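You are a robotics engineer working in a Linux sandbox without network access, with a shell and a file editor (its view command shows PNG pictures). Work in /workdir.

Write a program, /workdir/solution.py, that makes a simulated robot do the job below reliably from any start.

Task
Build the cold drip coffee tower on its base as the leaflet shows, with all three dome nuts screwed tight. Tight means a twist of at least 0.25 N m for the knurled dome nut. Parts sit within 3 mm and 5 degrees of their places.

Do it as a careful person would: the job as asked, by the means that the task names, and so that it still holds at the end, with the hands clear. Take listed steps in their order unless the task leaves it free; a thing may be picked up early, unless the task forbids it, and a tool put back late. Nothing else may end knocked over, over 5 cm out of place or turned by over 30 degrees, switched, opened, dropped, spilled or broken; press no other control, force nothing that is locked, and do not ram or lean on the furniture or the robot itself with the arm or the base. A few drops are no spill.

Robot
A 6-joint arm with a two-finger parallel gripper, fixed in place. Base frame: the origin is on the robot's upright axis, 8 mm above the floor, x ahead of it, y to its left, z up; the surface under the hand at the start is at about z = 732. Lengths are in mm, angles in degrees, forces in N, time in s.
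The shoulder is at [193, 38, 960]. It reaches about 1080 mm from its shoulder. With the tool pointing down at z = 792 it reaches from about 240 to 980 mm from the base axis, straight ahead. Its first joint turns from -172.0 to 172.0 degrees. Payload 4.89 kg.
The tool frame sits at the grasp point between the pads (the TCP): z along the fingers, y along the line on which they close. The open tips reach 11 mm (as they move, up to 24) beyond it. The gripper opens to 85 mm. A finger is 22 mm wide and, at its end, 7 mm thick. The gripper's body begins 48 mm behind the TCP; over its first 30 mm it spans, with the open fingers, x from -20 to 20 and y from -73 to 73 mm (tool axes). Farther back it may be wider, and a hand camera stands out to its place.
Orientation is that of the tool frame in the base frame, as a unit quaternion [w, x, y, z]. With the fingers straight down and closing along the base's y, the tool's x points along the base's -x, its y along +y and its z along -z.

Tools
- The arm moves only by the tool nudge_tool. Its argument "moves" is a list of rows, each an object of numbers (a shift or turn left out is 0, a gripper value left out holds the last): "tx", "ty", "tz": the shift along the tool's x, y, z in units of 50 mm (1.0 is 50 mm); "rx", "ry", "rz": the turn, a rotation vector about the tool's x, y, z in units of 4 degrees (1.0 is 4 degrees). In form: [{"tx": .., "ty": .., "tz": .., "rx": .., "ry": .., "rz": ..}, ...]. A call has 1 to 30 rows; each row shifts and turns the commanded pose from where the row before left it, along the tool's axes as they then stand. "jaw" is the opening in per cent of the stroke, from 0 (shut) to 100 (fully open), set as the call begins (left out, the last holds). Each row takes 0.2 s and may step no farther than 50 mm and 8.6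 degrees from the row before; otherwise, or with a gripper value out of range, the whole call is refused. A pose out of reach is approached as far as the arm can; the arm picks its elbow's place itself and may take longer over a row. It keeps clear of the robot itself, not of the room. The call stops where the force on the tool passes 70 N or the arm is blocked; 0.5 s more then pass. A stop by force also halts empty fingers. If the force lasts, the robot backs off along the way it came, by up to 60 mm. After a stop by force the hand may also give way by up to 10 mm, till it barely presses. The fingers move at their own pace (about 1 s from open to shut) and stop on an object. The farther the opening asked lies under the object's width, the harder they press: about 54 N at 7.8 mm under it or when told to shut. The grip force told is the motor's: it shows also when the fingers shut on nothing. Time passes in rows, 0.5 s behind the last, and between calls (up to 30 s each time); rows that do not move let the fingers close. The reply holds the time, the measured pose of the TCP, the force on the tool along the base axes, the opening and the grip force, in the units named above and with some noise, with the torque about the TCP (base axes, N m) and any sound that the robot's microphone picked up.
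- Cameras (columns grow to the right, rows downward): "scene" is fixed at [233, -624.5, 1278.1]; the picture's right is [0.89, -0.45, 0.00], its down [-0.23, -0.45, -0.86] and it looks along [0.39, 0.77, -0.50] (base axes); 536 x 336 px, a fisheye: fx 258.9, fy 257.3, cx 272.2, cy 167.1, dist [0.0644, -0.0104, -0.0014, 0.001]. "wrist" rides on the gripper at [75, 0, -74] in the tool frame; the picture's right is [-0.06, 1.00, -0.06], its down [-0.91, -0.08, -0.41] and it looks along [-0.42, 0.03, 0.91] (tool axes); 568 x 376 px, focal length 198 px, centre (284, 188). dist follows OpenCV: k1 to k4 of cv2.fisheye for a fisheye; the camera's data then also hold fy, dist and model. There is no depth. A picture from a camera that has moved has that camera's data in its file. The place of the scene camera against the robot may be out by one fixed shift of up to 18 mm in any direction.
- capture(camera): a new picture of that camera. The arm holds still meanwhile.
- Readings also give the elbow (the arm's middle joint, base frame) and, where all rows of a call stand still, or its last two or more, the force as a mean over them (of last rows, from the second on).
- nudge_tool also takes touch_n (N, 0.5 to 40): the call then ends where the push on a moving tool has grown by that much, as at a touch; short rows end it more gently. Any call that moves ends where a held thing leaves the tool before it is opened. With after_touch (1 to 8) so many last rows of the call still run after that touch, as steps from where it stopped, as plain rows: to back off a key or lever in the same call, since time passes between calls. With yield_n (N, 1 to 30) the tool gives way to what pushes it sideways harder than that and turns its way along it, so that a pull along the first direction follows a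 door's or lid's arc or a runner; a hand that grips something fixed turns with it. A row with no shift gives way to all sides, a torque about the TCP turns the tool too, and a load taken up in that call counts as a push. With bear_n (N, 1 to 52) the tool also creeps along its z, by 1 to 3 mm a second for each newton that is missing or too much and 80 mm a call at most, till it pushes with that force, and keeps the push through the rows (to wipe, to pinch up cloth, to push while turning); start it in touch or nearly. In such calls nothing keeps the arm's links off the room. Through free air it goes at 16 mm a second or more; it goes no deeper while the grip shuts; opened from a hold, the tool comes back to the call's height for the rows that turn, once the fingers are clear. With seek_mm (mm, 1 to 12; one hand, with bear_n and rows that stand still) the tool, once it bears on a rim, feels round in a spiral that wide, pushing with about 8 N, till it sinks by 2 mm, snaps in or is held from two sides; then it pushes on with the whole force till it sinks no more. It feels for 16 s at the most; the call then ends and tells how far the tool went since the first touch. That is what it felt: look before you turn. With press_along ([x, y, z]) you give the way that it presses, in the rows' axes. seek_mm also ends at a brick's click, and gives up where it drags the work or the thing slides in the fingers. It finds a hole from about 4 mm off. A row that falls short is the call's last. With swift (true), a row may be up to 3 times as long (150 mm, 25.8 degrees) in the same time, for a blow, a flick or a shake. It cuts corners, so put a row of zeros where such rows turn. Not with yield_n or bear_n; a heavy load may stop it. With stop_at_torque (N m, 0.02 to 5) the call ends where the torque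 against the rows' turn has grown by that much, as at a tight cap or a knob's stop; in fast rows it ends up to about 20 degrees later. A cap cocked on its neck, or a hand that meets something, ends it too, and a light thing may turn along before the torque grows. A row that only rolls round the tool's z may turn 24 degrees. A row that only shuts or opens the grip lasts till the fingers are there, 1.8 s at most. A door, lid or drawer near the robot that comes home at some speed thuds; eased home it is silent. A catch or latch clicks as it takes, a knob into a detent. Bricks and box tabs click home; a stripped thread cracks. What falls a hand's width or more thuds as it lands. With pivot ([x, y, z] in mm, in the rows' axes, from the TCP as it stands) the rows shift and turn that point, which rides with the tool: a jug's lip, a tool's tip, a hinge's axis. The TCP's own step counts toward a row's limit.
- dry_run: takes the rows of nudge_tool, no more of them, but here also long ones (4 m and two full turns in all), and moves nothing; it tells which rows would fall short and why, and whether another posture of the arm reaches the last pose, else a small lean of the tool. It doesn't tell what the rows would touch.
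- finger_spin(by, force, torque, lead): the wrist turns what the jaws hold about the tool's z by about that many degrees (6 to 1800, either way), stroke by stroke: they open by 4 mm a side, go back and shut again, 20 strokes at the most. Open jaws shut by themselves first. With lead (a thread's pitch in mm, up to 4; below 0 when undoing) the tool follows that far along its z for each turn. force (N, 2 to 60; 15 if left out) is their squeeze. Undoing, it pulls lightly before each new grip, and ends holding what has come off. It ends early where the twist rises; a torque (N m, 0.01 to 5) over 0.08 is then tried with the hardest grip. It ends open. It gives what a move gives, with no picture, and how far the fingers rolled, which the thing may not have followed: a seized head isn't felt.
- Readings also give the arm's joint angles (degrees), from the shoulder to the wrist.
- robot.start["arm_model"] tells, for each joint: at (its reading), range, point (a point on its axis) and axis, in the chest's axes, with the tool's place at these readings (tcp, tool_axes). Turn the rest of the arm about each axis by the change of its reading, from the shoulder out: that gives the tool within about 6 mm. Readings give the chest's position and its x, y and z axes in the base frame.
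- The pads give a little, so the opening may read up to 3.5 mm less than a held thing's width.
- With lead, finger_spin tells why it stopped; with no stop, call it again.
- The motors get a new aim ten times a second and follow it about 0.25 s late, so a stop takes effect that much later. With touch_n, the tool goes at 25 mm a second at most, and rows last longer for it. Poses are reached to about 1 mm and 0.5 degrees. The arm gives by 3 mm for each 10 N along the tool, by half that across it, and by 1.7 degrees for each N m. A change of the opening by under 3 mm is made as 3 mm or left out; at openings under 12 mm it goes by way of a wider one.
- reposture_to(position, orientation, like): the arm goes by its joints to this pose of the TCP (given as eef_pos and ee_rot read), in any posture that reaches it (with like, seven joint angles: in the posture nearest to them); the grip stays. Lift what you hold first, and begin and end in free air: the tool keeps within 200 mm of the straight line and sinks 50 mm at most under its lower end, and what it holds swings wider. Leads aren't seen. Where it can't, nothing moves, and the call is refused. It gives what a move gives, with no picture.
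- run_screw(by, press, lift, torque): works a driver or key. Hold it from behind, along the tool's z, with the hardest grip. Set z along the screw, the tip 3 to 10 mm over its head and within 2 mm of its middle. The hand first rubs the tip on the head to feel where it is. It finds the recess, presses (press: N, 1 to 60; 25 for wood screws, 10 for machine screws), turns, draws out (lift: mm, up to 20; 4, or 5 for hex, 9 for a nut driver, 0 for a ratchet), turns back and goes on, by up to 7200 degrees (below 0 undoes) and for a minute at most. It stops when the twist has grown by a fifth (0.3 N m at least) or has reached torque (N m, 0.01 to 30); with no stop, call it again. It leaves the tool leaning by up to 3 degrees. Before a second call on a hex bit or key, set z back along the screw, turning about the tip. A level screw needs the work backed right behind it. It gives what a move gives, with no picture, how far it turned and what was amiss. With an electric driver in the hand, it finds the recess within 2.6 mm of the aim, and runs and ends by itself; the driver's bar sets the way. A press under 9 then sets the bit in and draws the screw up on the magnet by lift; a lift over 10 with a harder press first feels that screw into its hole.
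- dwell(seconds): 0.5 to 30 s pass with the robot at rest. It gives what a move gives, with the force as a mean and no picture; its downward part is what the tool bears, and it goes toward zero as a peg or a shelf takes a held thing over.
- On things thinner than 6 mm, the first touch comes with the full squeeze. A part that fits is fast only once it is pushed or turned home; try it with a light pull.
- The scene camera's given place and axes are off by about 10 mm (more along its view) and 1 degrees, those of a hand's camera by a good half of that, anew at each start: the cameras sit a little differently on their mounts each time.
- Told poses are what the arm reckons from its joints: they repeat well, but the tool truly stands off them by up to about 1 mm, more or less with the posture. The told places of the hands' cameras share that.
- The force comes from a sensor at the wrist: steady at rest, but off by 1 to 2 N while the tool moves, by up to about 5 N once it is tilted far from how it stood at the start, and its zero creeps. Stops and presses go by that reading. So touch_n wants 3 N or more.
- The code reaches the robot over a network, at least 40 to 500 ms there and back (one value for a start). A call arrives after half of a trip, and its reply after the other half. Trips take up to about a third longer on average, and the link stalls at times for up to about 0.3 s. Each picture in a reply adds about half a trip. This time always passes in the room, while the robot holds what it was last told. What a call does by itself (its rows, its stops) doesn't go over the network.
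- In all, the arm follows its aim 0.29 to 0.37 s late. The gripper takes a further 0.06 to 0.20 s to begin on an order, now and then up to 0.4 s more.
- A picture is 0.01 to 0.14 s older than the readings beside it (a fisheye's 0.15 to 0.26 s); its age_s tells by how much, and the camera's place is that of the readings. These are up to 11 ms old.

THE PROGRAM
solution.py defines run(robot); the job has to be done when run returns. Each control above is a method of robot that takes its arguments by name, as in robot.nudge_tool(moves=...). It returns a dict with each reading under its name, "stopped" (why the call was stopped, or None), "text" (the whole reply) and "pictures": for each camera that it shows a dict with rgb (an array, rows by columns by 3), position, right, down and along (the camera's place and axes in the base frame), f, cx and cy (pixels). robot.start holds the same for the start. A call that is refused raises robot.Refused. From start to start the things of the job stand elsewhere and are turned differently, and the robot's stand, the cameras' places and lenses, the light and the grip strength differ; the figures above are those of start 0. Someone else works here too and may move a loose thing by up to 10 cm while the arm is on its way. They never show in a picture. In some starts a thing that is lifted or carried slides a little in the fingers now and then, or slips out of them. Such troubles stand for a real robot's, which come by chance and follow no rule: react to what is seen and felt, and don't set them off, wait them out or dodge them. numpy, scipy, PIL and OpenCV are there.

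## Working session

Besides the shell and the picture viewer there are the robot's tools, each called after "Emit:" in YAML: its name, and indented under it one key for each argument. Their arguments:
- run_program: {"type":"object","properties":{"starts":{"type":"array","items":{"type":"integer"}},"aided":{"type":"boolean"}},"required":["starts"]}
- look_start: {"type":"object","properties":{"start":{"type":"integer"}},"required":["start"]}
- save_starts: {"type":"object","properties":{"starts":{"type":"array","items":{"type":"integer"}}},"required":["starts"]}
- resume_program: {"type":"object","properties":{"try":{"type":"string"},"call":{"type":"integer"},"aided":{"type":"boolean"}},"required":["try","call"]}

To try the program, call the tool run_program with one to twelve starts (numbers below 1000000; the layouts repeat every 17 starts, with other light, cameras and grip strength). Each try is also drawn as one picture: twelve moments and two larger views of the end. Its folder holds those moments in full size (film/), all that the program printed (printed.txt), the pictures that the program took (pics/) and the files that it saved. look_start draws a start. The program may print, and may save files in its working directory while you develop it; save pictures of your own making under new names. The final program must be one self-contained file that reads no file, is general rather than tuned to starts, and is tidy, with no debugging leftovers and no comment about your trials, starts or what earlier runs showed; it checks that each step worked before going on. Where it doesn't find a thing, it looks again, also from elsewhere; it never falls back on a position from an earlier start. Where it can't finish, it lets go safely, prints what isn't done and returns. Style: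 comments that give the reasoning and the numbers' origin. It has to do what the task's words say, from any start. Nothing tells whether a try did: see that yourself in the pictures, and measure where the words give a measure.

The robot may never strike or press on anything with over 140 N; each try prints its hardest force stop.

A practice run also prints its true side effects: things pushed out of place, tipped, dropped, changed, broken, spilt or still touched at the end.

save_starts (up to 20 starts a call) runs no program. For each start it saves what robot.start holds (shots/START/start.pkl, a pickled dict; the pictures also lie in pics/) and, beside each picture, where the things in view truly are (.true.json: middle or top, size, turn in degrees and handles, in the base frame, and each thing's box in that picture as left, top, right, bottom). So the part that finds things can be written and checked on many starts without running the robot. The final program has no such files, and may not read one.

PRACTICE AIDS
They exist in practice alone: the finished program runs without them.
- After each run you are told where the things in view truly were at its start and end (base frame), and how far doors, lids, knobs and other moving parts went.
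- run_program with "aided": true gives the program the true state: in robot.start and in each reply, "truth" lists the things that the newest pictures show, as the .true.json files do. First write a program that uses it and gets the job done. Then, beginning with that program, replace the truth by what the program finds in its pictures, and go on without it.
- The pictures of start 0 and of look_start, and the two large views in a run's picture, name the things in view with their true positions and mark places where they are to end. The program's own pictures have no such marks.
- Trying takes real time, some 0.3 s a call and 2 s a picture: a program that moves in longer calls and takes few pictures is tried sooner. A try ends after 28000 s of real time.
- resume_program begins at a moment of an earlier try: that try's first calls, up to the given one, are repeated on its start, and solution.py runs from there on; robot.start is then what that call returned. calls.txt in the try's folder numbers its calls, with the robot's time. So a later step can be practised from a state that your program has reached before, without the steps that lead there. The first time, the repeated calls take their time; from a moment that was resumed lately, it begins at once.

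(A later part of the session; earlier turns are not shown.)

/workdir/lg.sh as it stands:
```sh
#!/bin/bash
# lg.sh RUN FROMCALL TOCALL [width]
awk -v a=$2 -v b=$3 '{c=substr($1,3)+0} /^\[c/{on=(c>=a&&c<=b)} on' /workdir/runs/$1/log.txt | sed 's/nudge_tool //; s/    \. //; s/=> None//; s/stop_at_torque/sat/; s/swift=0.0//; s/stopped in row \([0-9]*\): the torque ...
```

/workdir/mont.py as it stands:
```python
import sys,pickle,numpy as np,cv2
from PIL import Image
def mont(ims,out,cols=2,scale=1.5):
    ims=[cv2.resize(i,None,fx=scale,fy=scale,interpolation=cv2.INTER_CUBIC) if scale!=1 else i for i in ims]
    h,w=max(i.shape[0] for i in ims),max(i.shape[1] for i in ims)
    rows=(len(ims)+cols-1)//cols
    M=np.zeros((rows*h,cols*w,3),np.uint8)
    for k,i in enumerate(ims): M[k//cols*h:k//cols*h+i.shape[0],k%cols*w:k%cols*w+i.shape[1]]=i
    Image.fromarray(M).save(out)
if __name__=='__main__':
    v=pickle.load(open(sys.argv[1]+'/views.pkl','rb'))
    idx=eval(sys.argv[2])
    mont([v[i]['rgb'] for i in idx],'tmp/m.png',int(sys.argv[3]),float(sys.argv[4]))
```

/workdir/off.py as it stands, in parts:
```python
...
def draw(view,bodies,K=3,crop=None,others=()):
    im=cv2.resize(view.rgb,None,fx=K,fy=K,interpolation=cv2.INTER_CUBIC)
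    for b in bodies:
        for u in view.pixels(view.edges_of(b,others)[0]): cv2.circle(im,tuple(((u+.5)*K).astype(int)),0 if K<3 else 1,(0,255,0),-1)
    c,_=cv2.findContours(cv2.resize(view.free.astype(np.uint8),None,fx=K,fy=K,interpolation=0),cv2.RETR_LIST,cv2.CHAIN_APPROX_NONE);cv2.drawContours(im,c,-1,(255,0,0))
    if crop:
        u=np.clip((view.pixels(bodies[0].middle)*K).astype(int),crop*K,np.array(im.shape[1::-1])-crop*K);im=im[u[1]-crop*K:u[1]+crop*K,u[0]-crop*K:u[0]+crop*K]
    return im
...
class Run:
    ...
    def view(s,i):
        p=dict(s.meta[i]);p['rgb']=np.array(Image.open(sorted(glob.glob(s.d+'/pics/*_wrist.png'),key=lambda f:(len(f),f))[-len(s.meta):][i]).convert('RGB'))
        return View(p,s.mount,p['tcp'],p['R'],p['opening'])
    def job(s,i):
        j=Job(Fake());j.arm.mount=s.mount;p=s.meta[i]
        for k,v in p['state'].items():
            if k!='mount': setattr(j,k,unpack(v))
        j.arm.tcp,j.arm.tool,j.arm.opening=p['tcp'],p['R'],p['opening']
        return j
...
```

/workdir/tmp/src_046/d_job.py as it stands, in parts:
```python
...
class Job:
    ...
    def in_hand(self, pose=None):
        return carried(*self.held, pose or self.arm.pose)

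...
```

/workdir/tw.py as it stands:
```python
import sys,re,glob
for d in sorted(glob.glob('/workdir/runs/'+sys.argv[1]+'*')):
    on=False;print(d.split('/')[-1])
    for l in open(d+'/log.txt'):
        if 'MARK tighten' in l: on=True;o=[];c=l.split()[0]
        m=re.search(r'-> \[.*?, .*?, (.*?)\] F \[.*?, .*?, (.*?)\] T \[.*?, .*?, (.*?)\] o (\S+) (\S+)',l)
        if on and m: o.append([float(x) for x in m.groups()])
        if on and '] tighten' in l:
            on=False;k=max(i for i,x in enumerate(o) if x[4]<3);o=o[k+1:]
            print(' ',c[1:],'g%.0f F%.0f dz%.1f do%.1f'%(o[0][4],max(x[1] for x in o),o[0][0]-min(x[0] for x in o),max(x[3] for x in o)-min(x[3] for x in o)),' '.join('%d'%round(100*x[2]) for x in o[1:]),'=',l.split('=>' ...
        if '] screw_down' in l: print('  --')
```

Emit:
run_program:
  starts: [200,201,202,203,204,205,206,207,208,209,210]
  aided: true

```text
start 200: the program ran to its end; ended at 1133 s after 553 calls; force stops 0; side effects: none; picture: runs/046_start200/film.png
truly, at the start (base frame, mm): drip flask middle [588.0, -459.0, 775.0], turned -102.0 degrees; tower shelf middle [868.0, -161.0, 748.0], turned 13.0 degrees; tower shelf middle [793.0, -2.0, 748.0], turned -146.0 degrees; coffee cylinder middle [613.0, -155.0, 770.0], turned -36.0 degrees; ceramic filter middle [459.0, -433.0, 779.0], turned 180.0 degrees; drip spreader middle [367.0, -252.0, 751.0], turned -107.0 degrees; tower pillar middle [601.0, -335.0, 772.0], turned 3.0 degrees; tower pillar middle [395.0, -382.0, 772.0], turned -125.0 degrees; tower pillar middle [670.0, -110.0, 772.0], turned 11.0 degrees; water vessel middle [504.0, -505.0, 779.0], turned 11.0 degrees; tower lid middle [527.0, -356.0, 756.0], turned 136.0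 degrees; knurled dome nut middle [631.0, -87.0, 753.0], turned 71.0 degrees; knurled dome nut middle [486.0, -314.0, 753.0], turned -104.0 degrees; knurled dome nut middle [554.0, -233.0, 753.0], turned -10.0 degrees; filter cup middle [352.0, -438.0, 767.0], turned -145.0 degrees; tower base middle [714.0, -281.0, 844.0], turned -122.0 degrees
truly, at the end (base frame, mm): drip flask middle [714.0, -281.0, 789.0], turned -113.0 degrees; tower shelf middle [715.0, -264.0, 926.0], turned -3.0 degrees; tower shelf middle [727.0, -289.0, 854.0], turned -122.0 degrees; coffee cylinder middle [713.0, -280.0, 854.0], turned -48.0 degrees; ceramic filter middle [713.0, -280.0, 866.0], turned -150.0 degrees; drip spreader middle [713.0, -280.0, 885.0], turned -90.0 degrees; tower pillar middle [655.0, -311.0, 890.0], turned -13.0 degrees; tower pillar middle [717.0, -215.0, 890.0], turned -94.0 degrees; tower pillar middle [769.0, -316.0, 890.0], turned 3.0 degrees; water vessel middle [714.0, -281.0, 955.0], turned 42.0 degrees; tower lid middle [714.0, -280.0, 1001.0], turned 156.0 degrees; knurled dome nut middle [769.0, -316.0, 943.0], turned -176.0 degrees; knurled dome nut middle [655.0, -311.0, 943.0], turned 24.0 degrees; knurled dome nut middle [716.0, -215.0, 943.0], turned 118.0 degrees; tower base middle [714.0, -281.0, 844.0], turned -122.0 degrees; drip tower leaflet middle [808.0, -541.0, 882.0], turned -147.0 degrees
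The tower is built.
built 14 calls 553 pics 158 clock 1133 cpu 130 MB 302

start 201: the program ran to its end; ended at 1331 s after 535 calls; force stops 0; side effects: none; picture: runs/046_start201/film.png
truly, at the start (base frame, mm): drip flask middle [812.0, -382.0, 768.0], turned -139.0 degrees; tower shelf middle [1105.0, 31.0, 741.0], turned 161.0 degrees; tower shelf middle [940.0, 152.0, 741.0], turned -136.0 degrees; coffee cylinder middle [530.0, -164.0, 763.0], turned -74.0 degrees; ceramic filter middle [780.0, -25.0, 772.0], turned 121.0 degrees; drip spreader middle [722.0, -343.0, 744.0], turned 55.0 degrees; tower pillar middle [733.0, -185.0, 765.0], turned 134.0 degrees; tower pillar middle [794.0, -271.0, 765.0], turned 17.0 degrees; tower pillar middle [793.0, 166.0, 765.0], turned -138.0 degrees; water vessel middle [837.0, -313.0, 772.0], turned -176.0 degrees; tower lid middle [649.0, -121.0, 749.0], turned -2.0 degrees; knurled dome nut middle [731.0, -92.0, 746.0], turned -14.0 degrees; knurled dome nut middle [729.0, -272.0, 746.0], turned 40.0 degrees; filter lid middle [516.0, -276.0, 750.0], turned -90.0 degrees; filter cup middle [570.0, -341.0, 761.0], turned -129.0 degrees; filter press middle [380.0, -407.0, 756.0], turned -155.0 degrees
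truly, at the end (base frame, mm): drip flask middle [851.0, -146.0, 781.0], turned -84.0 degrees; tower shelf middle [864.0, -153.0, 915.0], turned -117.0 degrees; tower shelf middle [864.0, -153.0, 845.0], turned -117.0 degrees; coffee cylinder middle [850.0, -146.0, 845.0], turned -72.0 degrees; drip spreader middle [851.0, -146.0, 875.0], turned 60.0 degrees; tower pillar middle [847.0, -81.0, 880.0], turned 163.0 degrees; tower pillar middle [796.0, -182.0, 880.0], turned 40.0 degrees; tower pillar middle [909.0, -175.0, 880.0], turned -167.0 degrees; water vessel middle [849.0, -146.0, 944.0], turned -171.0 degrees; tower lid middle [849.0, -146.0, 989.0], turned -3.0 degrees; knurled dome nut middle [908.0, -175.0, 932.0], turned -168.0 degrees; knurled dome nut middle [796.0, -182.0, 932.0], turned -4.0 degrees; knurled dome nut middle [847.0, -82.0, 932.0], turned -105.0 degrees; tower base middle [850.0, -146.0, 835.0], turned -117.0 degrees; drip tower leaflet middle [1082.0, -322.0, 859.0], turned -123.0 degrees
The tower is built.
built 14 calls 535 pics 153 clock 1331 cpu 116 MB 306

start 202: the program ran to its end; ended at 2120 s after 819 calls; force stops 0; side effects: none; picture: runs/046_start202/film.png
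truly, at the start (base frame, mm): drip flask middle [707.0, -220.0, 772.0], turned 138.0 degrees; tower shelf middle [1072.0, 72.0, 743.0], turned -39.0 degrees; tower shelf middle [923.0, 172.0, 743.0], turned -115.0 degrees; coffee cylinder middle [906.0, -356.0, 767.0], turned 128.0 degrees; ceramic filter middle [882.0, 40.0, 777.0], turned 174.0 degrees; drip spreader middle [799.0, -173.0, 746.0], turned -70.0 degrees; tower pillar middle [804.0, 65.0, 769.0], turned 68.0 degrees; tower pillar middle [690.0, -13.0, 769.0], turned -38.0 degrees; tower pillar middle [611.0, -88.0, 769.0], turned -162.0 degrees; water vessel middle [829.0, -259.0, 777.0], turned -37.0 degrees; tower lid middle [663.0, -142.0, 752.0], turned 50.0 degrees; knurled dome nut middle [1062.0, -85.0, 749.0], turned 134.0 degrees; knurled dome nut middle [595.0, -181.0, 749.0], turned 83.0 degrees; knurled dome nut middle [784.0, -10.0, 749.0], turned 20.0 degrees; filter lid middle [525.0, -254.0, 751.0], turned -154.0 degrees; filter cup middle [557.0, -357.0, 762.0], turned -95.0 degrees
truly, at the end (base frame, mm): drip flask middle [827.0, -208.0, 787.0], turned 134.0 degrees; tower shelf middle [841.0, -216.0, 935.0], turned -118.0 degrees; tower shelf middle [811.0, -218.0, 858.0], turned 122.0 degrees; coffee cylinder middle [826.0, -208.0, 858.0], turned 63.0 degrees; drip spreader middle [826.0, -207.0, 891.0], turned -95.0 degrees; tower pillar middle [766.0, -245.0, 897.0], turned -75.0 degrees; tower pillar middle [824.0, -137.0, 897.0], turned 175.0 degrees; water vessel middle [826.0, -207.0, 967.0], turned -34.0 degrees; tower lid middle [827.0, -207.0, 1017.0], turned 50.0 degrees; knurled dome nut middle [824.0, -137.0, 954.0], turned 21.0 degrees; knurled dome nut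 middle [889.0, -242.0, 954.0], turned 59.0 degrees; knurled dome nut middle [766.0, -246.0, 954.0], turned -23.0 degrees; tower base middle [826.0, -208.0, 847.0], turned -118.0 degrees
Setback: the drip spreader is not where it was seen
Setback: the pillar does not go in
Setback: the dome nut does not go in
The tower is built.
built 14 calls 819 pics 253 clock 2120 cpu 262 MB 303

start 203: the program ran to its end; ended at 1587 s after 738 calls; force stops 0; side effects: none; picture: runs/046_start203/film.png
truly, at the start (base frame, mm): drip flask middle [821.0, -52.0, 766.0], turned -78.0 degrees; tower shelf middle [1075.0, -68.0, 739.0], turned 44.0 degrees; tower shelf middle [960.0, 112.0, 739.0], turned -114.0 degrees; coffee cylinder middle [797.0, -356.0, 761.0], turned 33.0 degrees; ceramic filter middle [860.0, 17.0, 770.0], turned 172.0 degrees; drip spreader middle [955.0, -38.0, 742.0], turned -179.0 degrees; tower pillar middle [691.0, -258.0, 763.0], turned -169.0 degrees; tower pillar middle [985.0, 20.0, 763.0], turned 110.0 degrees; tower pillar middle [882.0, -366.0, 763.0], turned 73.0 degrees; water vessel middle [679.0, -94.0, 770.0], turned 63.0 degrees; tower lid middle [839.0, -273.0, 747.0], turned -68.0 degrees; knurled dome nut middle [742.0, -177.0, 744.0], turned 55.0 degrees; knurled dome nut middle [619.0, -191.0, 744.0], turned -5.0 degrees; knurled dome nut middle [775.0, 56.0, 744.0], turned 73.0 degrees; filter press middle [404.0, -387.0, 753.0], turned -123.0 degrees; filter plate middle [443.0, -508.0, 741.0], turned -139.0 degrees
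truly, at the end (base frame, mm): drip flask middle [866.0, -114.0, 780.0], turned -40.0 degrees; tower shelf middle [867.0, -129.0, 918.0], turned -177.0 degrees; tower shelf middle [867.0, -130.0, 845.0], turned -177.0 degrees; coffee cylinder middle [865.0, -114.0, 845.0], turned 43.0 degrees; drip spreader middle [865.0, -114.0, 877.0], turned -163.0 degrees; tower pillar middle [922.0, -76.0, 882.0], turned -112.0 degrees; tower pillar middle [870.0, -179.0, 882.0], turned 130.0 degrees; tower pillar middle [807.0, -83.0, 882.0], turned 113.0 degrees; water vessel middle [866.0, -114.0, 947.0], turned 70.0 degrees; tower lid middle [866.0, -114.0, 993.0], turned -55.0 degrees; knurled dome nut middle [870.0, -179.0, 935.0], turned 9.0 degrees; knurled dome nut middle [922.0, -76.0, 935.0], turned -35.0 degrees; knurled dome nut middle [807.0, -83.0, 935.0], turned 18.0 degrees; tower base middle [866.0, -113.0, 835.0], turned -57.0 degrees; drip tower leaflet middle [1125.0, -317.0, 859.0], turned -122.0 degrees
Setback: the shelf is not where it was seen
The tower is built.
built 14 calls 738 pics 182 clock 1587 cpu 162 MB 302

start 204: the program ran to its end; ended at 1317 s after 569 calls; force stops 0; side effects: none; picture: runs/046_start204/film.png
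truly, at the start (base frame, mm): drip flask middle [621.0, -158.0, 764.0], turned 141.0 degrees; tower shelf middle [1107.0, 70.0, 738.0], turned 38.0 degrees; tower shelf middle [909.0, 151.0, 738.0], turned -104.0 degrees; coffee cylinder middle [784.0, -268.0, 760.0], turned -12.0 degrees; ceramic filter middle [631.0, -227.0, 768.0], turned -36.0 degrees; drip spreader middle [530.0, -142.0, 741.0], turned 33.0 degrees; tower pillar middle [762.0, 86.0, 761.0], turned 111.0 degrees; tower pillar middle [1049.0, -1.0, 761.0], turned -123.0 degrees; tower pillar middle [683.0, -267.0, 761.0], turned 42.0 degrees; water vessel middle [740.0, -191.0, 769.0], turned 141.0 degrees; tower lid middle [777.0, -16.0, 746.0], turned 120.0 degrees; knurled dome nut middle [694.0, 47.0, 743.0], turned -98.0 degrees; knurled dome nut middle [835.0, 226.0, 743.0], turned 14.0 degrees; knurled dome nut middle [658.0, 4.0, 743.0], turned -172.0 degrees; filter lid middle [455.0, -240.0, 745.0], turned -145.0 degrees; filter cup middle [517.0, -318.0, 756.0], turned -163.0 degrees
truly, at the end (base frame, mm): drip flask middle [880.0, -132.0, 778.0], turned 94.0 degrees; tower shelf middle [889.0, -118.0, 914.0], turned -38.0 degrees; tower shelf middle [886.0, -146.0, 843.0], turned -157.0 degrees; coffee cylinder middle [880.0, -132.0, 843.0], turned 0.0 degrees; ceramic filter middle [880.0, -132.0, 855.0], turned -37.0 degrees; drip spreader middle [880.0, -131.0, 873.0], turned 77.0 degrees; tower pillar middle [919.0, -79.0, 878.0], turned 65.0 degrees; tower pillar middle [814.0, -123.0, 878.0], turned -128.0 degrees; tower pillar middle [904.0, -191.0, 878.0], turned 64.0 degrees; water vessel middle [879.0, -131.0, 943.0], turned 150.0 degrees; tower lid middle [880.0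, -132.0, 988.0], turned 119.0 degrees; knurled dome nut middle [919.0, -80.0, 931.0], turned -164.0 degrees; knurled dome nut middle [814.0, -123.0, 931.0], turned -73.0 degrees; knurled dome nut middle [904.0, -192.0, 931.0], turned 119.0 degrees; tower base middle [879.0, -131.0, 833.0], turned -158.0 degrees; drip tower leaflet middle [1065.0, -301.0, 857.0], turned -139.0 degrees
The tower is built.
built 14 calls 569 pics 161 clock 1317 cpu 139 MB 300

start 205: the program ran to its end; ended at 1307 s after 590 calls; force stops 0; side effects: none; picture: runs/046_start205/film.png
truly, at the start (base frame, mm): drip flask middle [735.0, -324.0, 773.0], turned 99.0 degrees; tower shelf middle [1001.0, 81.0, 747.0], turned 101.0 degrees; tower shelf middle [866.0, 122.0, 747.0], turned -134.0 degrees; coffee cylinder middle [652.0, -120.0, 769.0], turned -114.0 degrees; ceramic filter middle [550.0, -234.0, 777.0], turned 8.0 degrees; drip spreader middle [754.0, 52.0, 750.0], turned 68.0 degrees; tower pillar middle [830.0, 252.0, 771.0], turned 177.0 degrees; tower pillar middle [705.0, 41.0, 771.0], turned 158.0 degrees; tower pillar middle [796.0, -256.0, 771.0], turned 174.0 degrees; water vessel middle [602.0, -199.0, 778.0], turned -107.0 degrees; tower lid middle [509.0, -184.0, 755.0], turned 158.0 degrees; knurled dome nut middle [587.0, -53.0, 752.0], turned -12.0 degrees; knurled dome nut middle [513.0, -127.0, 752.0], turned -69.0 degrees; knurled dome nut middle [739.0, 158.0, 752.0], turned -9.0 degrees; filter lid middle [434.0, -271.0, 755.0], turned -78.0 degrees; filter cup middle [575.0, -388.0, 765.0], turned -134.0 degrees
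truly, at the end (base frame, mm): drip flask middle [827.0, -116.0, 787.0], turned 168.0 degrees; tower shelf middle [812.0, -112.0, 919.0], turned 73.0 degrees; tower shelf middle [830.0, -131.0, 850.0], turned -167.0 degrees; coffee cylinder middle [827.0, -115.0, 850.0], turned -115.0 degrees; drip spreader middle [827.0, -115.0, 880.0], turned 62.0 degrees; tower pillar middle [841.0, -178.0, 885.0], turned 142.0 degrees; tower pillar middle [873.0, -72.0, 885.0], turned 152.0 degrees; tower pillar middle [766.0, -98.0, 885.0], turned 171.0 degrees; water vessel middle [827.0, -116.0, 948.0], turned -89.0 degrees; tower lid middle [827.0, -117.0, 992.0], turned -176.0 degrees; knurled dome nut middle [873.0, -73.0, 936.0], turned -132.0 degrees; knurled dome nut middle [766.0, -98.0, 936.0], turned -115.0 degrees; knurled dome nut middle [841.0, -179.0, 936.0], turned -151.0 degrees; tower base middle [827.0, -117.0, 840.0], turned -167.0 degrees; drip tower leaflet middle [1056.0, -257.0, 870.0], turned -129.0 degrees
The tower is built.
built 14 calls 590 pics 159 clock 1307 cpu 129 MB 302

start 206: the program ran to its end; ended at 1330 s after 613 calls; force stops 0; side effects: none; picture: runs/046_start206/film.png
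truly, at the start (base frame, mm): drip flask middle [763.0, -20.0, 776.0], turned 105.0 degrees; tower shelf middle [982.0, 7.0, 748.0], turned -163.0 degrees; tower shelf middle [852.0, 163.0, 748.0], turned 129.0 degrees; coffee cylinder middle [676.0, -285.0, 770.0], turned 157.0 degrees; ceramic filter middle [676.0, -41.0, 780.0], turned -31.0 degrees; drip spreader middle [978.0, 182.0, 751.0], turned -156.0 degrees; tower pillar middle [788.0, -218.0, 773.0], turned -158.0 degrees; tower pillar middle [764.0, 54.0, 773.0], turned -117.0 degrees; tower pillar middle [689.0, 37.0, 773.0], turned -85.0 degrees; water vessel middle [624.0, -154.0, 780.0], turned -128.0 degrees; tower lid middle [526.0, -209.0, 756.0], turned -116.0 degrees; knurled dome nut middle [776.0, -304.0, 753.0], turned -20.0 degrees; knurled dome nut middle [823.0, 20.0, 753.0], turned -21.0 degrees; knurled dome nut middle [730.0, -84.0, 753.0], turned -144.0 degrees
truly, at the end (base frame, mm): drip flask middle [867.0, -111.0, 790.0], turned 81.0 degrees; tower shelf middle [875.0, -126.0, 931.0], turned -151.0 degrees; tower shelf middle [850.0, -110.0, 857.0], turned 89.0 degrees; coffee cylinder middle [867.0, -110.0, 857.0], turned -175.0 degrees; ceramic filter middle [867.0, -110.0, 869.0], turned -45.0 degrees; drip spreader middle [867.0, -110.0, 889.0], turned -169.0 degrees; tower pillar middle [798.0, -110.0, 894.0], turned -166.0 degrees; tower pillar middle [902.0, -53.0, 894.0], turned -138.0 degrees; tower pillar middle [900.0, -171.0, 894.0], turned -121.0 degrees; water vessel middle [867.0, -111.0, 962.0], turned -118.0 degrees; tower lid middle [868.0, -111.0, 1009.0], turned -98.0 degrees; knurled dome nut middle [900.0, -171.0, 949.0], turned -90.0 degrees;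 knurled dome nut middle [902.0, -53.0, 949.0], turned -105.0 degrees; knurled dome nut middle [799.0, -110.0, 949.0], turned 98.0 degrees; tower base middle [867.0, -111.0, 847.0], turned -151.0 degrees; drip tower leaflet middle [1093.0, -246.0, 869.0], turned -140.0 degrees
Setback: the drip spreader is not where it was seen
The tower is built.
built 14 calls 613 pics 180 clock 1330 cpu 170 MB 303

start 207: the program ran to its end; ended at 1442 s after 609 calls; force stops 0; side effects: none; picture: runs/046_start207/film.png
truly, at the start (base frame, mm): drip flask middle [697.0, -463.0, 770.0], turned -168.0 degrees; tower shelf middle [1015.0, -157.0, 743.0], turned 35.0 degrees; tower shelf middle [891.0, -72.0, 743.0], turned -165.0 degrees; coffee cylinder middle [598.0, -480.0, 765.0], turned 16.0 degrees; ceramic filter middle [873.0, -213.0, 774.0], turned 96.0 degrees; drip spreader middle [726.0, -124.0, 746.0], turned -60.0 degrees; tower pillar middle [670.0, -345.0, 767.0], turned -120.0 degrees; tower pillar middle [638.0, -264.0, 767.0], turned -86.0 degrees; tower pillar middle [583.0, -327.0, 767.0], turned -172.0 degrees; water vessel middle [545.0, -430.0, 774.0], turned -154.0 degrees; tower lid middle [468.0, -307.0, 751.0], turned 122.0 degrees; knurled dome nut middle [940.0, -305.0, 748.0], turned -135.0 degrees; knurled dome nut middle [601.0, -158.0, 748.0], turned 129.0 degrees; knurled dome nut middle [524.0, -270.0, 748.0], turned 14.0 degrees; filter lid middle [373.0, -361.0, 751.0], turned -156.0 degrees; filter cup middle [384.0, -447.0, 762.0], turned -157.0 degrees
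truly, at the end (base frame, mm): drip flask middle [796.0, -353.0, 783.0], turned 91.0 degrees; tower shelf middle [781.0, -347.0, 918.0], turned 70.0 degrees; tower shelf middle [799.0, -369.0, 847.0], turned -170.0 degrees; coffee cylinder middle [797.0, -354.0, 847.0], turned 43.0 degrees; ceramic filter middle [797.0, -354.0, 859.0], turned 81.0 degrees; drip spreader middle [797.0, -353.0, 878.0], turned -64.0 degrees; tower pillar middle [735.0, -330.0, 883.0], turned -117.0 degrees; tower pillar middle [845.0, -311.0, 883.0], turned -76.0 degrees; tower pillar middle [807.0, -416.0, 883.0], turned -165.0 degrees; water vessel middle [796.0, -352.0, 947.0], turned -137.0 degrees; tower lid middle [796.0, -352.0, 992.0], turned 133.0 degrees; knurled dome nut middle [735.0, -331.0, 935.0], turned 138.0 degrees; knurled dome nut middle [807.0, -417.0, 935.0], turned 9.0 degrees; knurled dome nut middle [846.0, -311.0, 935.0], turned -113.0 degrees; tower base middle [796.0, -353.0, 837.0], turned -170.0 degrees; drip tower leaflet middle [987.0, -491.0, 876.0], turned -147.0 degrees
Setback: the flask is not where it was seen
The tower is built.
built 14 calls 609 pics 176 clock 1442 cpu 151 MB 318

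start 208: the program ran to its end; ended at 1387 s after 627 calls; force stops 0; side effects: none; picture: runs/046_start208/film.png
truly, at the start (base frame, mm): drip flask middle [838.0, -167.0, 767.0], turned -101.0 degrees; tower shelf middle [1014.0, 215.0, 739.0], turned -135.0 degrees; tower shelf middle [836.0, 292.0, 739.0], turned -3.0 degrees; coffee cylinder middle [906.0, -193.0, 761.0], turned -160.0 degrees; ceramic filter middle [815.0, 148.0, 771.0], turned 116.0 degrees; drip spreader middle [768.0, -224.0, 742.0], turned 49.0 degrees; tower pillar middle [788.0, -50.0, 764.0], turned -140.0 degrees; tower pillar middle [672.0, -97.0, 764.0], turned -173.0 degrees; tower pillar middle [624.0, -49.0, 764.0], turned 121.0 degrees; water vessel middle [731.0, 29.0, 771.0], turned -44.0 degrees; tower lid middle [637.0, -191.0, 747.0], turned -79.0 degrees; knurled dome nut middle [752.0, 155.0, 744.0], turned -108.0 degrees; knurled dome nut middle [817.0, 82.0, 744.0], turned 78.0 degrees; knurled dome nut middle [588.0, -67.0, 744.0], turned 7.0 degrees
truly, at the end (base frame, mm): drip flask middle [868.0, -17.0, 781.0], turned -131.0 degrees; tower shelf middle [880.0, -27.0, 920.0], turned -132.0 degrees; tower shelf middle [871.0, -2.0, 847.0], turned -12.0 degrees; coffee cylinder middle [867.0, -18.0, 847.0], turned -129.0 degrees; drip spreader middle [867.0, -18.0, 878.0], turned 76.0 degrees; tower pillar middle [804.0, -38.0, 883.0], turned -124.0 degrees; tower pillar middle [918.0, -62.0, 883.0], turned -151.0 degrees; tower pillar middle [881.0, 48.0, 883.0], turned 140.0 degrees; water vessel middle [867.0, -16.0, 950.0], turned -46.0 degrees; tower lid middle [868.0, -17.0, 996.0], turned -57.0 degrees; knurled dome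 nut middle [881.0, 49.0, 938.0], turned 172.0 degrees; knurled dome nut middle [804.0, -38.0, 938.0], turned -11.0 degrees; knurled dome nut middle [917.0, -62.0, 938.0], turned -55.0 degrees; tower base middle [867.0, -17.0, 837.0], turned -132.0 degrees; drip tower leaflet middle [1175.0, -38.0, 860.0], turned -116.0 degrees
Setback: the dome nut is not where it was seen
The tower is built.
built 14 calls 627 pics 178 clock 1387 cpu 181 MB 303

start 209: the program ran to its end; ended at 1172 s after 542 calls; force stops 0; side effects: none; picture: runs/046_start209/film.png
truly, at the start (base frame, mm): drip flask middle [764.0, -217.0, 783.0], turned -141.0 degrees; tower shelf middle [1045.0, 70.0, 755.0], turned 64.0 degrees; tower shelf middle [909.0, 196.0, 755.0], turned 43.0 degrees; coffee cylinder middle [552.0, -96.0, 778.0], turned 5.0 degrees; ceramic filter middle [685.0, -9.0, 787.0], turned -172.0 degrees; drip spreader middle [783.0, -321.0, 759.0], turned 124.0 degrees; tower pillar middle [673.0, -112.0, 780.0], turned -75.0 degrees; tower pillar middle [709.0, -153.0, 780.0], turned 96.0 degrees; tower pillar middle [709.0, 78.0, 780.0], turned -46.0 degrees; water vessel middle [608.0, -6.0, 788.0], turned -51.0 degrees; tower lid middle [668.0, -199.0, 764.0], turned -161.0 degrees; knurled dome nut middle [647.0, 46.0, 761.0], turned 90.0 degrees; knurled dome nut middle [732.0, 35.0, 761.0], turned 11.0 degrees; knurled dome nut middle [760.0, 140.0, 761.0], turned 42.0 degrees; filter lid middle [463.0, -225.0, 763.0], turned -89.0 degrees; filter press middle [419.0, -308.0, 769.0], turned -114.0 degrees
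truly, at the end (base frame, mm): drip flask middle [830.0, -62.0, 797.0], turned -170.0 degrees; tower shelf middle [814.0, -64.0, 938.0], turned 99.0 degrees; tower shelf middle [814.0, -65.0, 864.0], turned 99.0 degrees; coffee cylinder middle [830.0, -62.0, 864.0], turned 34.0 degrees; drip spreader middle [830.0, -63.0, 896.0], turned 147.0 degrees; tower pillar middle [873.0, -114.0, 901.0], turned -70.0 degrees; tower pillar middle [763.0, -72.0, 901.0], turned 103.0 degrees; tower pillar middle [855.0, 1.0, 901.0], turned -46.0 degrees; water vessel middle [830.0, -62.0, 968.0], turned -55.0 degrees; tower lid middle [831.0, -62.0, 1015.0], turned -139.0 degrees; knurled dome nut middle [763.0, -73.0, 955.0], turned 162.0 degrees; knurled dome nut middle [872.0, -115.0, 955.0], turned -19.0 degrees; knurled dome nut middle [854.0, 1.0, 955.0], turned 6.0 degrees; tower base middle [830.0, -62.0, 854.0], turned -141.0 degrees; drip tower leaflet middle [1083.0, -216.0, 886.0], turned -136.0 degrees
The tower is built.
built 14 calls 542 pics 153 clock 1172 cpu 123 MB 305

start 210: the program ran to its end; ended at 1227 s after 584 calls; force stops 0; side effects: none; picture: runs/046_start210/film.png
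truly, at the start (base frame, mm): drip flask middle [711.0, -184.0, 777.0], turned -153.0 degrees; tower shelf middle [1065.0, 126.0, 750.0], turned -158.0 degrees; tower shelf middle [893.0, 177.0, 750.0], turned -123.0 degrees; coffee cylinder middle [795.0, 97.0, 772.0], turned 19.0 degrees; ceramic filter middle [763.0, -245.0, 781.0], turned 63.0 degrees; drip spreader middle [874.0, -196.0, 753.0], turned 63.0 degrees; tower pillar middle [859.0, 287.0, 774.0], turned -98.0 degrees; tower pillar middle [680.0, -66.0, 774.0], turned 84.0 degrees; tower pillar middle [762.0, 149.0, 774.0], turned -39.0 degrees; water vessel middle [939.0, -374.0, 782.0], turned -21.0 degrees; tower lid middle [613.0, -128.0, 758.0], turned -4.0 degrees; knurled dome nut middle [693.0, 15.0, 755.0], turned -53.0 degrees; knurled dome nut middle [751.0, -119.0, 755.0], turned 10.0 degrees; knurled dome nut middle [847.0, 51.0, 755.0], turned 46.0 degrees
truly, at the end (base frame, mm): drip flask middle [886.0, -68.0, 791.0], turned -76.0 degrees; tower shelf middle [893.0, -82.0, 929.0], turned -154.0 degrees; tower shelf middle [892.0, -82.0, 857.0], turned -154.0 degrees; coffee cylinder middle [885.0, -67.0, 857.0], turned 18.0 degrees; drip spreader middle [885.0, -67.0, 888.0], turned 53.0 degrees; tower pillar middle [914.0, -127.0, 893.0], turned -112.0 degrees; tower pillar middle [922.0, -12.0, 893.0], turned 111.0 degrees; tower pillar middle [819.0, -63.0, 893.0], turned -29.0 degrees; water vessel middle [885.0, -67.0, 959.0], turned -3.0 degrees; tower lid middle [885.0, -67.0, 1005.0], turned 11.0 degrees; knurled dome nut middle [922.0, -13.0, 946.0], turned -56.0 degrees; knurled dome nut middle [915.0, -128.0, 946.0], turned 9.0 degrees; knurled dome nut middle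 [819.0, -64.0, 946.0], turned 62.0 degrees; tower base middle [885.0, -68.0, 846.0], turned -154.0 degrees; drip tower leaflet middle [1167.0, -154.0, 877.0], turned -121.0 degrees
The tower is built.
built 14 calls 584 pics 157 clock 1227 cpu 124 MB 300
```

```bash
cd /workdir && python3 tw.py 046 | cut -c1-200 | tail -14; grep '!! put' runs/046_start202/log.txt; grep -c 'screw_down  => None' runs/046_*/log.txt | tr '\n' ' '
```

```text
046_start209
  c339 g34 F8 dz0.6 do0.5 -4 14 22 27 39 40 = 0.40
  --
  c407 g42 F12 dz0.5 do0.5 -3 18 28 38 44 = 0.38
  --
  c471 g42 F12 dz0.6 do0.5 -6 23 28 37 47 = 0.39
  --
046_start210
  c362 g49 F21 dz0.2 do0.0 0 13 17 29 34 44 = 0.33
  --
  c443 g49 F14 dz0.1 do0.0 -1 15 26 35 40 = 0.34
  --
  c516 g49 F22 dz0.4 do0.0 6 21 38 32 48 = 0.37
  --
[c267 p99 t642] !! put Setback: the pillar does not go in
[c654 p203 t1666] !! put Setback: the dome nut does not go in
runs/046_start200/log.txt:0 runs/046_start201/log.txt:0 runs/046_start202/log.txt:0 runs/046_start203/log.txt:0 runs/046_start204/log.txt:0 runs/046_start205/log.txt:1 runs/046_start206/log.txt:0 runs/046_start207/log.txt:0 runs/046_start208/log.txt:0 runs/046_start209/log.txt:0 runs/046_start210/log.txt:0 
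```

```bash
cd /workdir && ./lg.sh 046_start202 205 240 190; echo ....; ./lg.sh 046_start202 596 625 190
```

```text
[c205 p81 t516] moves=17 -> [932.0 -129.1 1004.2] F [-0.5 0.7 -0.3] T [-0.13 -0.06 0.01] o 50.8 43.9 
[c206 p82 t516] check_hold => view drip spreader@[ 932.71 -129.08 980.95] lean0.0 err[-0.3 -0.1 -0.1] tilt0 m0.60 intool [-0.1 0.1 23.3]
[c206 p82 t516] recheck_base => True base@[ 935.05 -129.52 736.17] lean0.0 yaw4.37 err[ 0.1 0.5 -0.8] tilt0 m0.74
[c207 p82 t519] moves=5 -> [935.4 -129.1 942.8] F [-0.4 0.1 0.3] T [-0.05 -0.05 0.03] o 50.8 44.8 
[c208 p83 t519] check_hold => view drip spreader@[ 936.11 -129.08 919.55] lean0.0 err[ 0.1 -0.1 -0.5] tilt0 m0.46 intool [-0.1 0.1 23.3]
[c208 p83 t519] recheck_base => True base@[ 934.75 -129.79 736.11] lean0.1 yaw4.60 err[-0.2 0.2 -0.9] tilt0 m0.75
[c209 p83 t521] moves=3 -> [934.8 -129.0 936.3] F [-0.2 0.8 -0.2] T [-0.13 -0.02 0.01] o 50.8 44.2 
[c210 p83 t524] moves=9 touch_n=5.0 -> [935.0 -129.2 927.0] F [-0.5 0.5 -0.2] T [-0.1 -0.05 -0.01] o 50.8 44.5 
[c211 p83 t526] moves=6 touch_n=5.0 -> [934.9 -129.2 908.4] F [-0.1 0.3 0.0] T [-0.06 -0.02 0.04] o 50.8 44.1 
[c212 p83 t529] moves=11 touch_n=5.0 -> [934.6 -129.1 904.5] F [-0.1 0.4 1.0] T [-0.09 0.01 0.02] o 50.8 43.9 TOUCH 10
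[c212 p83 t529] lower => 0.20 
[c212 p83 t529] insert (-5.62 [0. 0. 0.] 5) => 0.20 
[c212 p83 t529] put => True 
[c213 p83 t531] moves=2 jaw=70.27 -> [934.6 -129.2 904.6] F [-0.1 0.4 0.4] T [-0.09 0.01 0.02] o 60.4 0.0 
[c214 p83 t533] moves=5 -> [935.2 -129.3 930.1] F [-0.1 0.3 -0.7] T [-0.05 0.01 0.0] o 60.4 0.1 
[c215 p83 t537] moves=13 -> [935.5 -128.4 956.5] F [0.2 0.6 -0.3] T [-0.12 0.04 -0.01] o 60.4 0.0 
[c217 p84 t541] moves=13 -> [935.1 -128.8 956.8] F [0.0 0.8 -0.1] T [-0.13 0.03 0.02] o 60.4 0.1 
[c218 p85 t541] recheck_base => True base@[ 934.85 -129.79 736.1 ] lean0.1 yaw4.55 err[-0.2 0.2 -0.9] tilt0 m0.72
[c218 p85 t541] seen? drip spreader@[ 935.64 -129.1 880.72] lean0.0 err[ 0.6 -0.1 -1.3] tilt0 m0.61
[c218 p85 t541] on_tower => drip spreader@[ 935.64 -129.1 880.72] lean0.0 err[ 0.6 -0.1 -1.3] tilt0 rel [ 0.74 0.81 133.7 ] off [ 0.16 -0.07 -0.32]
[c218 p85 t541] add_part 
[c218 p85 t541] MARK add_part 218 built 5
[c218 p85 t541] plan => (18.54 grip(h-0 t22 w23.8) -5.45) 
[c218 p85 t541] plan => (18.55 grip(h-14 t22 w23.8) -5.45) 
[c218 p85 t541] plan => (18.52 grip(h-6 t22 w23.8) -5.45) 
[c219 p85 t549] moves=2 jaw=46.76 -> [935.1 -128.8 956.7] F [0.0 1.0 -0.1] T [-0.16 0.01 0.02] o 40.4 0.1 
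[c220 p85 t554] moves=23 -> [688.9 -12.4 844.5] F [0.0 0.8 0.3] T [-0.15 0.01 0.03] o 40.0 0.1 
[c222 p86 t559] moves=14 -> [679.7 -12.0 843.4] F [0.3 1.6 0.7] T [-0.23 0.08 -0.07] o 40.4 0.0 
[c223 p87 t559] seen? pillar@[689.6 -12. 736.35] lean0.0 err[-0.4 1. -0.6] tilt0 m0.88
[c223 p87 t559] locate => pillar@[689.6 -12. 736.35] lean0.0 err[-0.4 1. -0.6] tilt0 
[c223 p87 t559] forget_gone => () 
[c224 p87 t562] moves=3 -> [683.2 -11.6 833.9] F [0.0 1.4 1.4] T [-0.2 0.07 -0.05] o 40.0 0.1 
[c225 p87 t565] moves=10 touch_n=5.0 -> [683.4 -11.7 793.2] F [0.3 1.7 1.2] T [-0.26 0.11 -0.05] o 40.0 0.1 
[c226 p88 t565] seen? pillar@[690.47 -12.14 736.13] lean0.0 err[ 0.5 0.9 -0.9] tilt0 m1.22
[c226 p88 t565] locate => pillar@[690.47 -12.14 736.13] lean0.0 err[ 0.5 0.9 -0.9] tilt0 
[c227 p88 t568] moves=2 jaw=0.0 -> [683.4 -11.7 793.4] F [0.2 1.7 1.1] T [-0.25 0.08 -0.05] o 23.2 44.8 
[c228 p89 t568] as_gripped (pillar@[689.56 -12.36 736.35] lean0.0 err[-0.4 0.6 -0.6] tilt0 grip(h-6 t22 w23.8)) => pillar@[689.73 -12.22 736.35] lean0.0 err[-0.3 0.8 -0.6] tilt0 
[c229 p89 t571] moves=8 -> [683.4 -11.8 823.5] F [-0.1 1.5 0.3] T [-0.2 0.01 -0.07] o 23.2 44.9 
[c230 p90 t571] check_hold => view pillar@[689.73 -12.32 766.45] lean0.0 err[-0.3 0.7 -0.5] tilt0 m0.88 intool [15.6 0.5 55.3]
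[c230 p90 t571] take => True grip(h-6 t22 w23.8)
[c230 p90 t571] MARK put 230 built 5
[c231 p90 t577] moves=23 -> [999.8 -124.4 1037.4] F [-0.4 2.1 0.4] T [-0.34 -0.04 -0.11] o 23.2 45.5 
[c232 p91 t577] check_hold => view pillar@[1006. -124.84 980.34] lean0.1 err[0. 0.2 0.3] tilt0 m0.86 intool [15.6 0.5 55.3]
[c232 p91 t577] recheck_base => True base@[ 935.24 -130.09 736.12] lean0.0 yaw4.46 err[ 0.2 -0.1 -0.9] tilt0 m0.69
[c233 p91 t580] moves=3 -> [1000.0 -124.4 1022.4] F [0.4 1.8 1.0] T [-0.26 0.11 -0.06] o 23.2 44.8 
[c234 p92 t580] check_hold => view pillar@[1006.23 -124.83 965.34] lean0.1 err[ 0.2 0.2 -0.7] tilt0 m0.73 intool [15.6 0.5 55.3]
[c234 p92 t580] recheck_base => True base@[ 936.69 -130.23 736.14] lean0.0 yaw4.39 err[ 1.7 -0.2 -0.9] tilt0 m0.77
[c235 p92 t582] moves=3 -> [1001.5 -124.4 1017.3] F [0.6 1.7 0.6] T [-0.27 0.11 -0.07] o 23.2 45.3 
[c236 p92 t585] moves=9 touch_n=5.0 -> [1001.2 -124.2 1011.7] F [0.0 1.5 1.8] T [-0.21 0.09 -0.06] o 23.2 45.1 TOUCH 9
[c236 p92 t585] lower => 91.20 
[c236 p92 t585] insert (-5.45 [0. 0. 0.] 5) => 91.20 
[c237 p92 t587] moves=6 -> [1001.1 -124.2 1023.4] F [0.9 1.3 0.1] T [-0.2 0.12 -0.06] o 23.2 44.4 
[c238 p93 t587] check_hold => view pillar@[1007.31 -124.63 966.34] lean0.1 err[ 0.3 0.4 -0.7] tilt0 m0.72 intool [15.6 0.5 55.3]
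[c238 p93 t587] recheck_base => True base@[ 937.71 -130.08 736.13] lean0.0 yaw4.41 err[ 2.7 -0.1 -0.9] tilt0 m0.78
[c239 p93 t590] moves=3 -> [1003.0 -124.2 1016.9] F [0.1 1.7 1.0] T [-0.26 0.05 -0.05] o 23.2 44.4 
[c240 p93 t592] moves=9 touch_n=5.0 -> [1002.0 -124.4 1012.6] F [0.1 1.7 1.6] T [-0.25 0.1 -0.05] o 23.2 44.9 TOUCH 9
[c240 p93 t592] lower => 92.11 
[c240 p93 t592] insert (-5.45 [0. 0. 0.] 5) => 92.11 
....
[c596 p188 t1549] moves=14 -> [760.2 -243.7 1021.3] F [0.1 1.9 0.8] T [-0.28 0.04 -0.04] o 44.0 0.2 
[c597 p189 t1549] recheck_base => True base@[ 826.17 -207.99 736.13] lean0.0 yaw-28.43 err[ 0.2 1. -0.9] tilt0 m0.68
[c597 p189 t1549] seen? dome nut@[ 765.77 -245.92 942.61] lean0.2 err[-0.2 0.1 0.6] tilt0 m0.74
[c597 p189 t1549] on_tower => dome nut@[ 765.77 -245.92 942.61] lean0.2 err[-0.2 0.1 0.6] tilt0 rel [-32.4 -57.38 190.9 ] off [ 0.46 -0.52 1.3 ]
[c597 p189 t1549] fasten => (dome nut@[ 765.77 -245.92 942.61] lean0.2 err[-0.2 0.1 0.6] tilt0 0.38) 
[c597 p189 t1549] add_part 
[c597 p189 t1549] MARK add_part 597 built 11
[c597 p189 t1549] plan => (38.60 grip(h125 t-52 w26.4) 91.57) 
[c598 p189 t1556] moves=2 jaw=49.82 -> [760.1 -243.6 1021.2] F [0.0 1.7 0.7] T [-0.26 0.05 -0.03] o 44.0 0.0 
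[c599 p189 t1562] moves=21 -> [972.8 -75.3 805.2] F [-0.4 0.7 0.7] T [-0.13 -0.03 0.03] o 44.0 0.0 
[c601 p190 t1568] moves=21 -> [1050.7 -68.3 896.0] F [1.0 1.4 3.1] T [0.14 0.2 -0.18] o 44.0 0.0 
[c602 p191 t1568] seen? dome nut@[1061.8 -84.19 736.12] lean0.0 err[-0.2 0.8 -0.9] tilt0 m0.84
[c602 p191 t1568] locate => dome nut@[1061.8 -84.19 736.12] lean0.0 err[-0.2 0.8 -0.9] tilt0 
[c602 p191 t1568] forget_gone => () 
[c603 p191 t1571] moves=6 -> [1056.7 -76.9 790.8] F [1.6 1.2 3.9] T [0.23 0.32 -0.16] o 44.0 0.1 
[c604 p191 t1574] moves=7 touch_n=5.0 -> [1056.7 -76.7 761.9] F [1.2 1.3 4.0] T [0.22 0.27 -0.16] o 44.0 0.0 
[c605 p192 t1574] seen? dome nut@[1061.76 -84.66 735.78] lean0.0 err[-0.2 0.3 -1.2] tilt0 m1.33
[c605 p192 t1574] locate => dome nut@[1061.76 -84.66 735.78] lean0.0 err[-0.2 0.3 -1.2] tilt0 
[c606 p192 t1577] moves=2 jaw=0.0 -> [1056.7 -76.7 761.9] F [1.1 1.4 4.2] T [0.23 0.3 -0.15] o 26.4 45.4 
[c607 p193 t1577] as_gripped (dome nut@[1061.93 -84.11 736.12] lean0.0 err[-0.1 -0.1 -0.9] tilt0 grip(h125 t-52 w26.4)) => dome nut@[1061.94 -84.41 736.12] lean0.0 err[-0.1 -0.4 -0.9] tilt0 
[c608 p193 t1580] moves=8 -> [1056.9 -76.8 791.9] F [1.3 1.5 2.6] T [0.15 0.27 -0.19] o 26.4 44.8 
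[c609 p194 t1580] check_hold => view dome nut@[1062.14 -84.51 766.12] lean0.0 err[ 0.1 0.5 -0.9] tilt0 m0.84 intool [-14.5 0.2 23.3]
[c609 p194 t1580] take => True grip(h125 t-52 w26.4)
[c609 p194 t1580] MARK put 609 built 11
[c610 p194 t1588] moves=30 -> [823.9 -125.3 1189.6] F [1.3 0.2 2.8] T [0.36 0.05 -0.14] o 26.4 44.7 
[c611 p194 t1591] moves=8 -> [824.4 -125.7 1007.2] F [1.3 0.7 3.3] T [0.36 0.03 -0.12] o 26.4 44.5 
[c612 p195 t1591] check_hold => view dome nut@[ 824.31 -135.17 981.48] lean0.4 err[-0.7 -0.2 -0.5] tilt0 m0.99 intool [-14.5 0.2 23.3]
[c612 p195 t1591] recheck_base => True base@[ 826.67 -208.33 736.14] lean0.0 yaw-28.58 err[ 0.7 0.7 -0.9] tilt0 m0.88
[c613 p195 t1593] moves=3 -> [824.4 -127.0 992.3] F [1.5 0.2 2.8] T [0.36 0.08 -0.16] o 26.4 44.9 
[c614 p196 t1593] check_hold => view dome nut@[ 824.65 -136.43 966.56] lean0.4 err[-0.3 -0.4 -0.4] tilt1 m0.99 intool [-14.5 0.2 23.3]
[c614 p196 t1593] recheck_base => True base@[ 827.09 -208.35 736.14] lean0.0 yaw-28.72 err[ 1.1 0.7 -0.9] tilt0 m0.90
[c615 p196 t1596] moves=3 -> [825.7 -126.9 986.0] F [1.6 0.0 2.6] T [0.35 0.08 -0.16] o 26.4 44.7 
[c616 p196 t1597] moves=3 -> [825.7 -128.1 985.9] F [1.2 0.0 2.7] T [0.38 0.06 -0.11] o 26.4 44.7 
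[c617 p196 t1599] moves=3 -> [825.7 -128.1 985.9] F [1.1 0.3 2.9] T [0.36 0.06 -0.11] o 26.4 44.7 
[c618 p196 t1601] moves=3 -> [824.9 -127.0 986.4] F [1.3 0.0 1.9] T [0.3 0.09 -0.12] o 26.4 44.9 
[c619 p196 t1603] moves=9 touch_n=5.0 -> [824.3 -127.8 981.1] F [0.8 0.0 3.8] T [0.33 0.09 -0.14] o 26.4 44.8 TOUCH 8
[c619 p196 t1603] lower => 13.97 
[c619 p196 t1603] insert (91.57 [0. 0. 0.] 5) => 13.97 
[c620 p196 t1606] moves=6 -> [825.4 -127.7 991.8] F [1.7 0.3 2.2] T [0.29 0.11 -0.21] o 26.4 44.2 
[c621 p197 t1606] check_hold => view dome nut@[ 825.53 -137.02 966.02] lean0.1 err[-0.5 -0. 0. ] tilt0 m0.97 intool [-14.5 0.2 23.3]
[c621 p197 t1606] recheck_base => True base@[ 827.09 -208.59 736.14] lean0.0 yaw-28.95 err[ 1.1 0.4 -0.9] tilt0 m0.88
[c622 p197 t1608] moves=3 -> [825.4 -127.8 986.4] F [1.2 0.1 2.9] T [0.37 0.06 -0.12] o 26.4 45.3 
[c623 p197 t1611] moves=9 touch_n=5.0 -> [825.5 -127.9 981.8] F [1.5 0.5 4.5] T [0.35 0.04 -0.11] o 26.4 45.0 TOUCH 8
[c623 p197 t1611] lower => 14.67 
[c623 p197 t1611] insert (91.57 [0. 0. 0.] 5) => 14.67 
[c624 p197 t1613] moves=5 -> [825.5 -127.9 991.8] F [1.1 0.2 1.7] T [0.25 0.07 -0.12] o 26.4 44.7 
[c625 p198 t1613] check_hold => view dome nut@[ 825.63 -137.22 966.02] lean0.1 err[-0.4 -0.2 -1. ] tilt0 m0.97 intool [-14.5 0.2 23.3]
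[c625 p198 t1613] recheck_base => True base@[ 827.24 -208.61 736.14] lean0.0 yaw-29.12 err[ 1.2 0.4 -0.9] tilt0 m0.87
```

```bash
cd /workdir && ./lg.sh 046_start202 240 330 150 | grep -E 'recheck_base|insert|plan|survey| base base' ; ./lg.sh 046_start202 625 720 150 | grep -E 'recheck_base|insert|plan|survey| base base'; cat > t65.py <<'EOF'
from off import *
r=Run('046_start202')
ims=[]
for i in (93,198):
    v=r.view(i);j=r.job(i+1)
    ims.append(draw(v,[j.base]+[b for b in j.built if not b.shape.round],2,None,j.built+[j.in_hand((v.tcp,v.tool))]))
mont(ims,'tmp/m.png',1,1)
EOF
python3 t65.py
```

```text
[c240 p93 t592] insert (-5.45 [0. 0. 0.] 5) => 92.11 
[c242 p94 t594] recheck_base => True base@[ 938.13 -130.1 736.12] lean0.0 yaw4.39 err[ 3.1 -0.1 -0.9] tilt0 m0.75
[c244 p94 t600] insert (-5.45 [1.3 0. 0. ] 5) => 92.48 
[c246 p95 t602] recheck_base => True base@[ 939.21 -130.13 736.14] lean0.0 yaw4.34 err[ 4.2 -0.1 -0.9] tilt0 m0.75
[c248 p95 t607] insert (-5.45 [0.65 1.13 0. ] 5) => 92.56 
[c250 p96 t609] recheck_base => True base@[ 940.55 -130.44 736.16] lean0.0 yaw4.21 err[ 5.5 -0.4 -0.8] tilt0 m0.70
[c252 p96 t614] insert (-5.45 [-0.65 1.13 0. ] 5) => 92.54 
[c254 p97 t616] recheck_base => True base@[ 940.53 -130.39 736.13] lean0.0 yaw4.20 err[ 5.5 -0.4 -0.9] tilt0 m0.73
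[c258 p97 t625] insert (-5.45 [-1.3 0. 0. ] 5) => 92.67 
[c260 p98 t627] recheck_base => True base@[ 940.58 -130.2 736.14] lean0.0 yaw4.23 err[ 5.6 -0.2 -0.9] tilt0 m0.77
[c262 p98 t632] insert (-5.45 [-0.65 -1.13 0. ] 5) => 92.56 
[c264 p99 t634] recheck_base => True base@[ 940.59 -130.03 736.14] lean0.0 yaw4.26 err[ 5.6 -0. -0.9] tilt0 m0.74
[c266 p99 t639] insert (-5.45 [ 0.65 -1.13 0. ] 5) => 92.56 
[c313 p119 t751] recheck_base => True base@[ 934.92 -129.68 736.17] lean0.1 yaw4.38 err[-0.1 0.3 -0.8] tilt0 m0.71
[c313 p119 t751] survey (1) => (17) 
 base base@[ 934.92 -129.68 736.17] lean0.1 yaw4.38 err[-0.1 0.3 -0.8] tilt0 k1.082 mount [ 0.11 3.54 2.66 -0.44 -0.17 -0.05]
[c313 p119 t751] plan => (20.77 grip(h-0 t35 w23.8) -5.62) 
[c313 p119 t751] plan => (20.80 grip(h-19 t35 w23.8) -5.62) 
[c313 p119 t751] plan => (20.78 grip(h-6 t35 w23.8) -5.62) 
[c327 p125 t800] recheck_base => True base@[ 935.27 -130. 736.1 ] lean0.0 yaw4.29 err[ 0.3 0. -0.9] tilt0 m0.76
[c329 p126 t802] recheck_base => True base@[ 935.55 -129.95 736.09] lean0.0 yaw4.31 err[ 0.6 0. -0.9] tilt0 m0.71
[c625 p198 t1613] recheck_base => True base@[ 827.24 -208.61 736.14] lean0.0 yaw-29.12 err[ 1.2 0.4 -0.9] tilt0 m0.87
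[c629 p198 t1621] insert (91.57 [1.3 0. 0. ] 5) => 14.77 
[c631 p199 t1623] recheck_base => True base@[ 827.55 -208.62 736.14] lean0.0 yaw-29.22 err[ 1.6 0.4 -0.9] tilt0 m0.90
[c635 p199 t1632] insert (91.57 [0.65 1.13 0. ] 5) => 14.67 
[c637 p200 t1634] recheck_base => True base@[ 827.68 -208.55 736.14] lean0.0 yaw-29.36 err[ 1.7 0.4 -0.9] tilt0 m0.87
[c639 p200 t1639] insert (91.57 [-0.65 1.13 0. ] 5) => 14.47 
[c641 p201 t1641] recheck_base => True base@[ 827.79 -208.67 736.14] lean0.0 yaw-29.51 err[ 1.8 0.3 -0.9] tilt0 m0.88
[c643 p201 t1646] insert (91.57 [-1.3 0. 0. ] 5) => 14.67 
[c645 p202 t1648] recheck_base => True base@[ 827.94 -208.66 736.14] lean0.0 yaw-29.52 err[ 1.9 0.3 -0.9] tilt0 m0.89
[c649 p202 t1657] insert (91.57 [-0.65 -1.13 0. ] 5) => 14.67 
[c651 p203 t1659] recheck_base => True base@[ 828.02 -208.6 736.14] lean0.0 yaw-29.60 err[ 2. 0.4 -0.9] tilt0 m0.89
[c653 p203 t1664] insert (91.57 [ 0.65 -1.13 0. ] 5) => 14.57 
[c700 p223 t1784] recheck_base => True base@[ 826.36 -207.84 736.14] lean0.0 yaw-28.00 err[ 0.4 1.2 -0.9] tilt0 m0.75
[c700 p223 t1784] survey (1) => (17) 
 base base@[ 826.36 -207.84 736.14] lean0.0 yaw-28.00 err[ 0.4 1.2 -0.9] tilt0 k1.082 mount [ 0.11 3.54 2.66 -0.44 -0.17 -0.05]
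[c700 p223 t1784] plan => (13.34 grip(h-6 t0 w26.4) -8.00) 
[c714 p229 t1836] recheck_base => True base@[ 826.28 -207.92 736.15] lean0.0 yaw-28.22 err[ 0.3 1.1 -0.8] tilt0 m0.78
[c716 p230 t1838] recheck_base => True base@[ 826.35 -207.83 736.17] lean0.0 yaw-28.10 err[ 0.3 1.2 -0.8] tilt0 m0.83
[c719 p230 t1845] insert (-8.00 [0. 0. 0.] 5) => 9.51 
```

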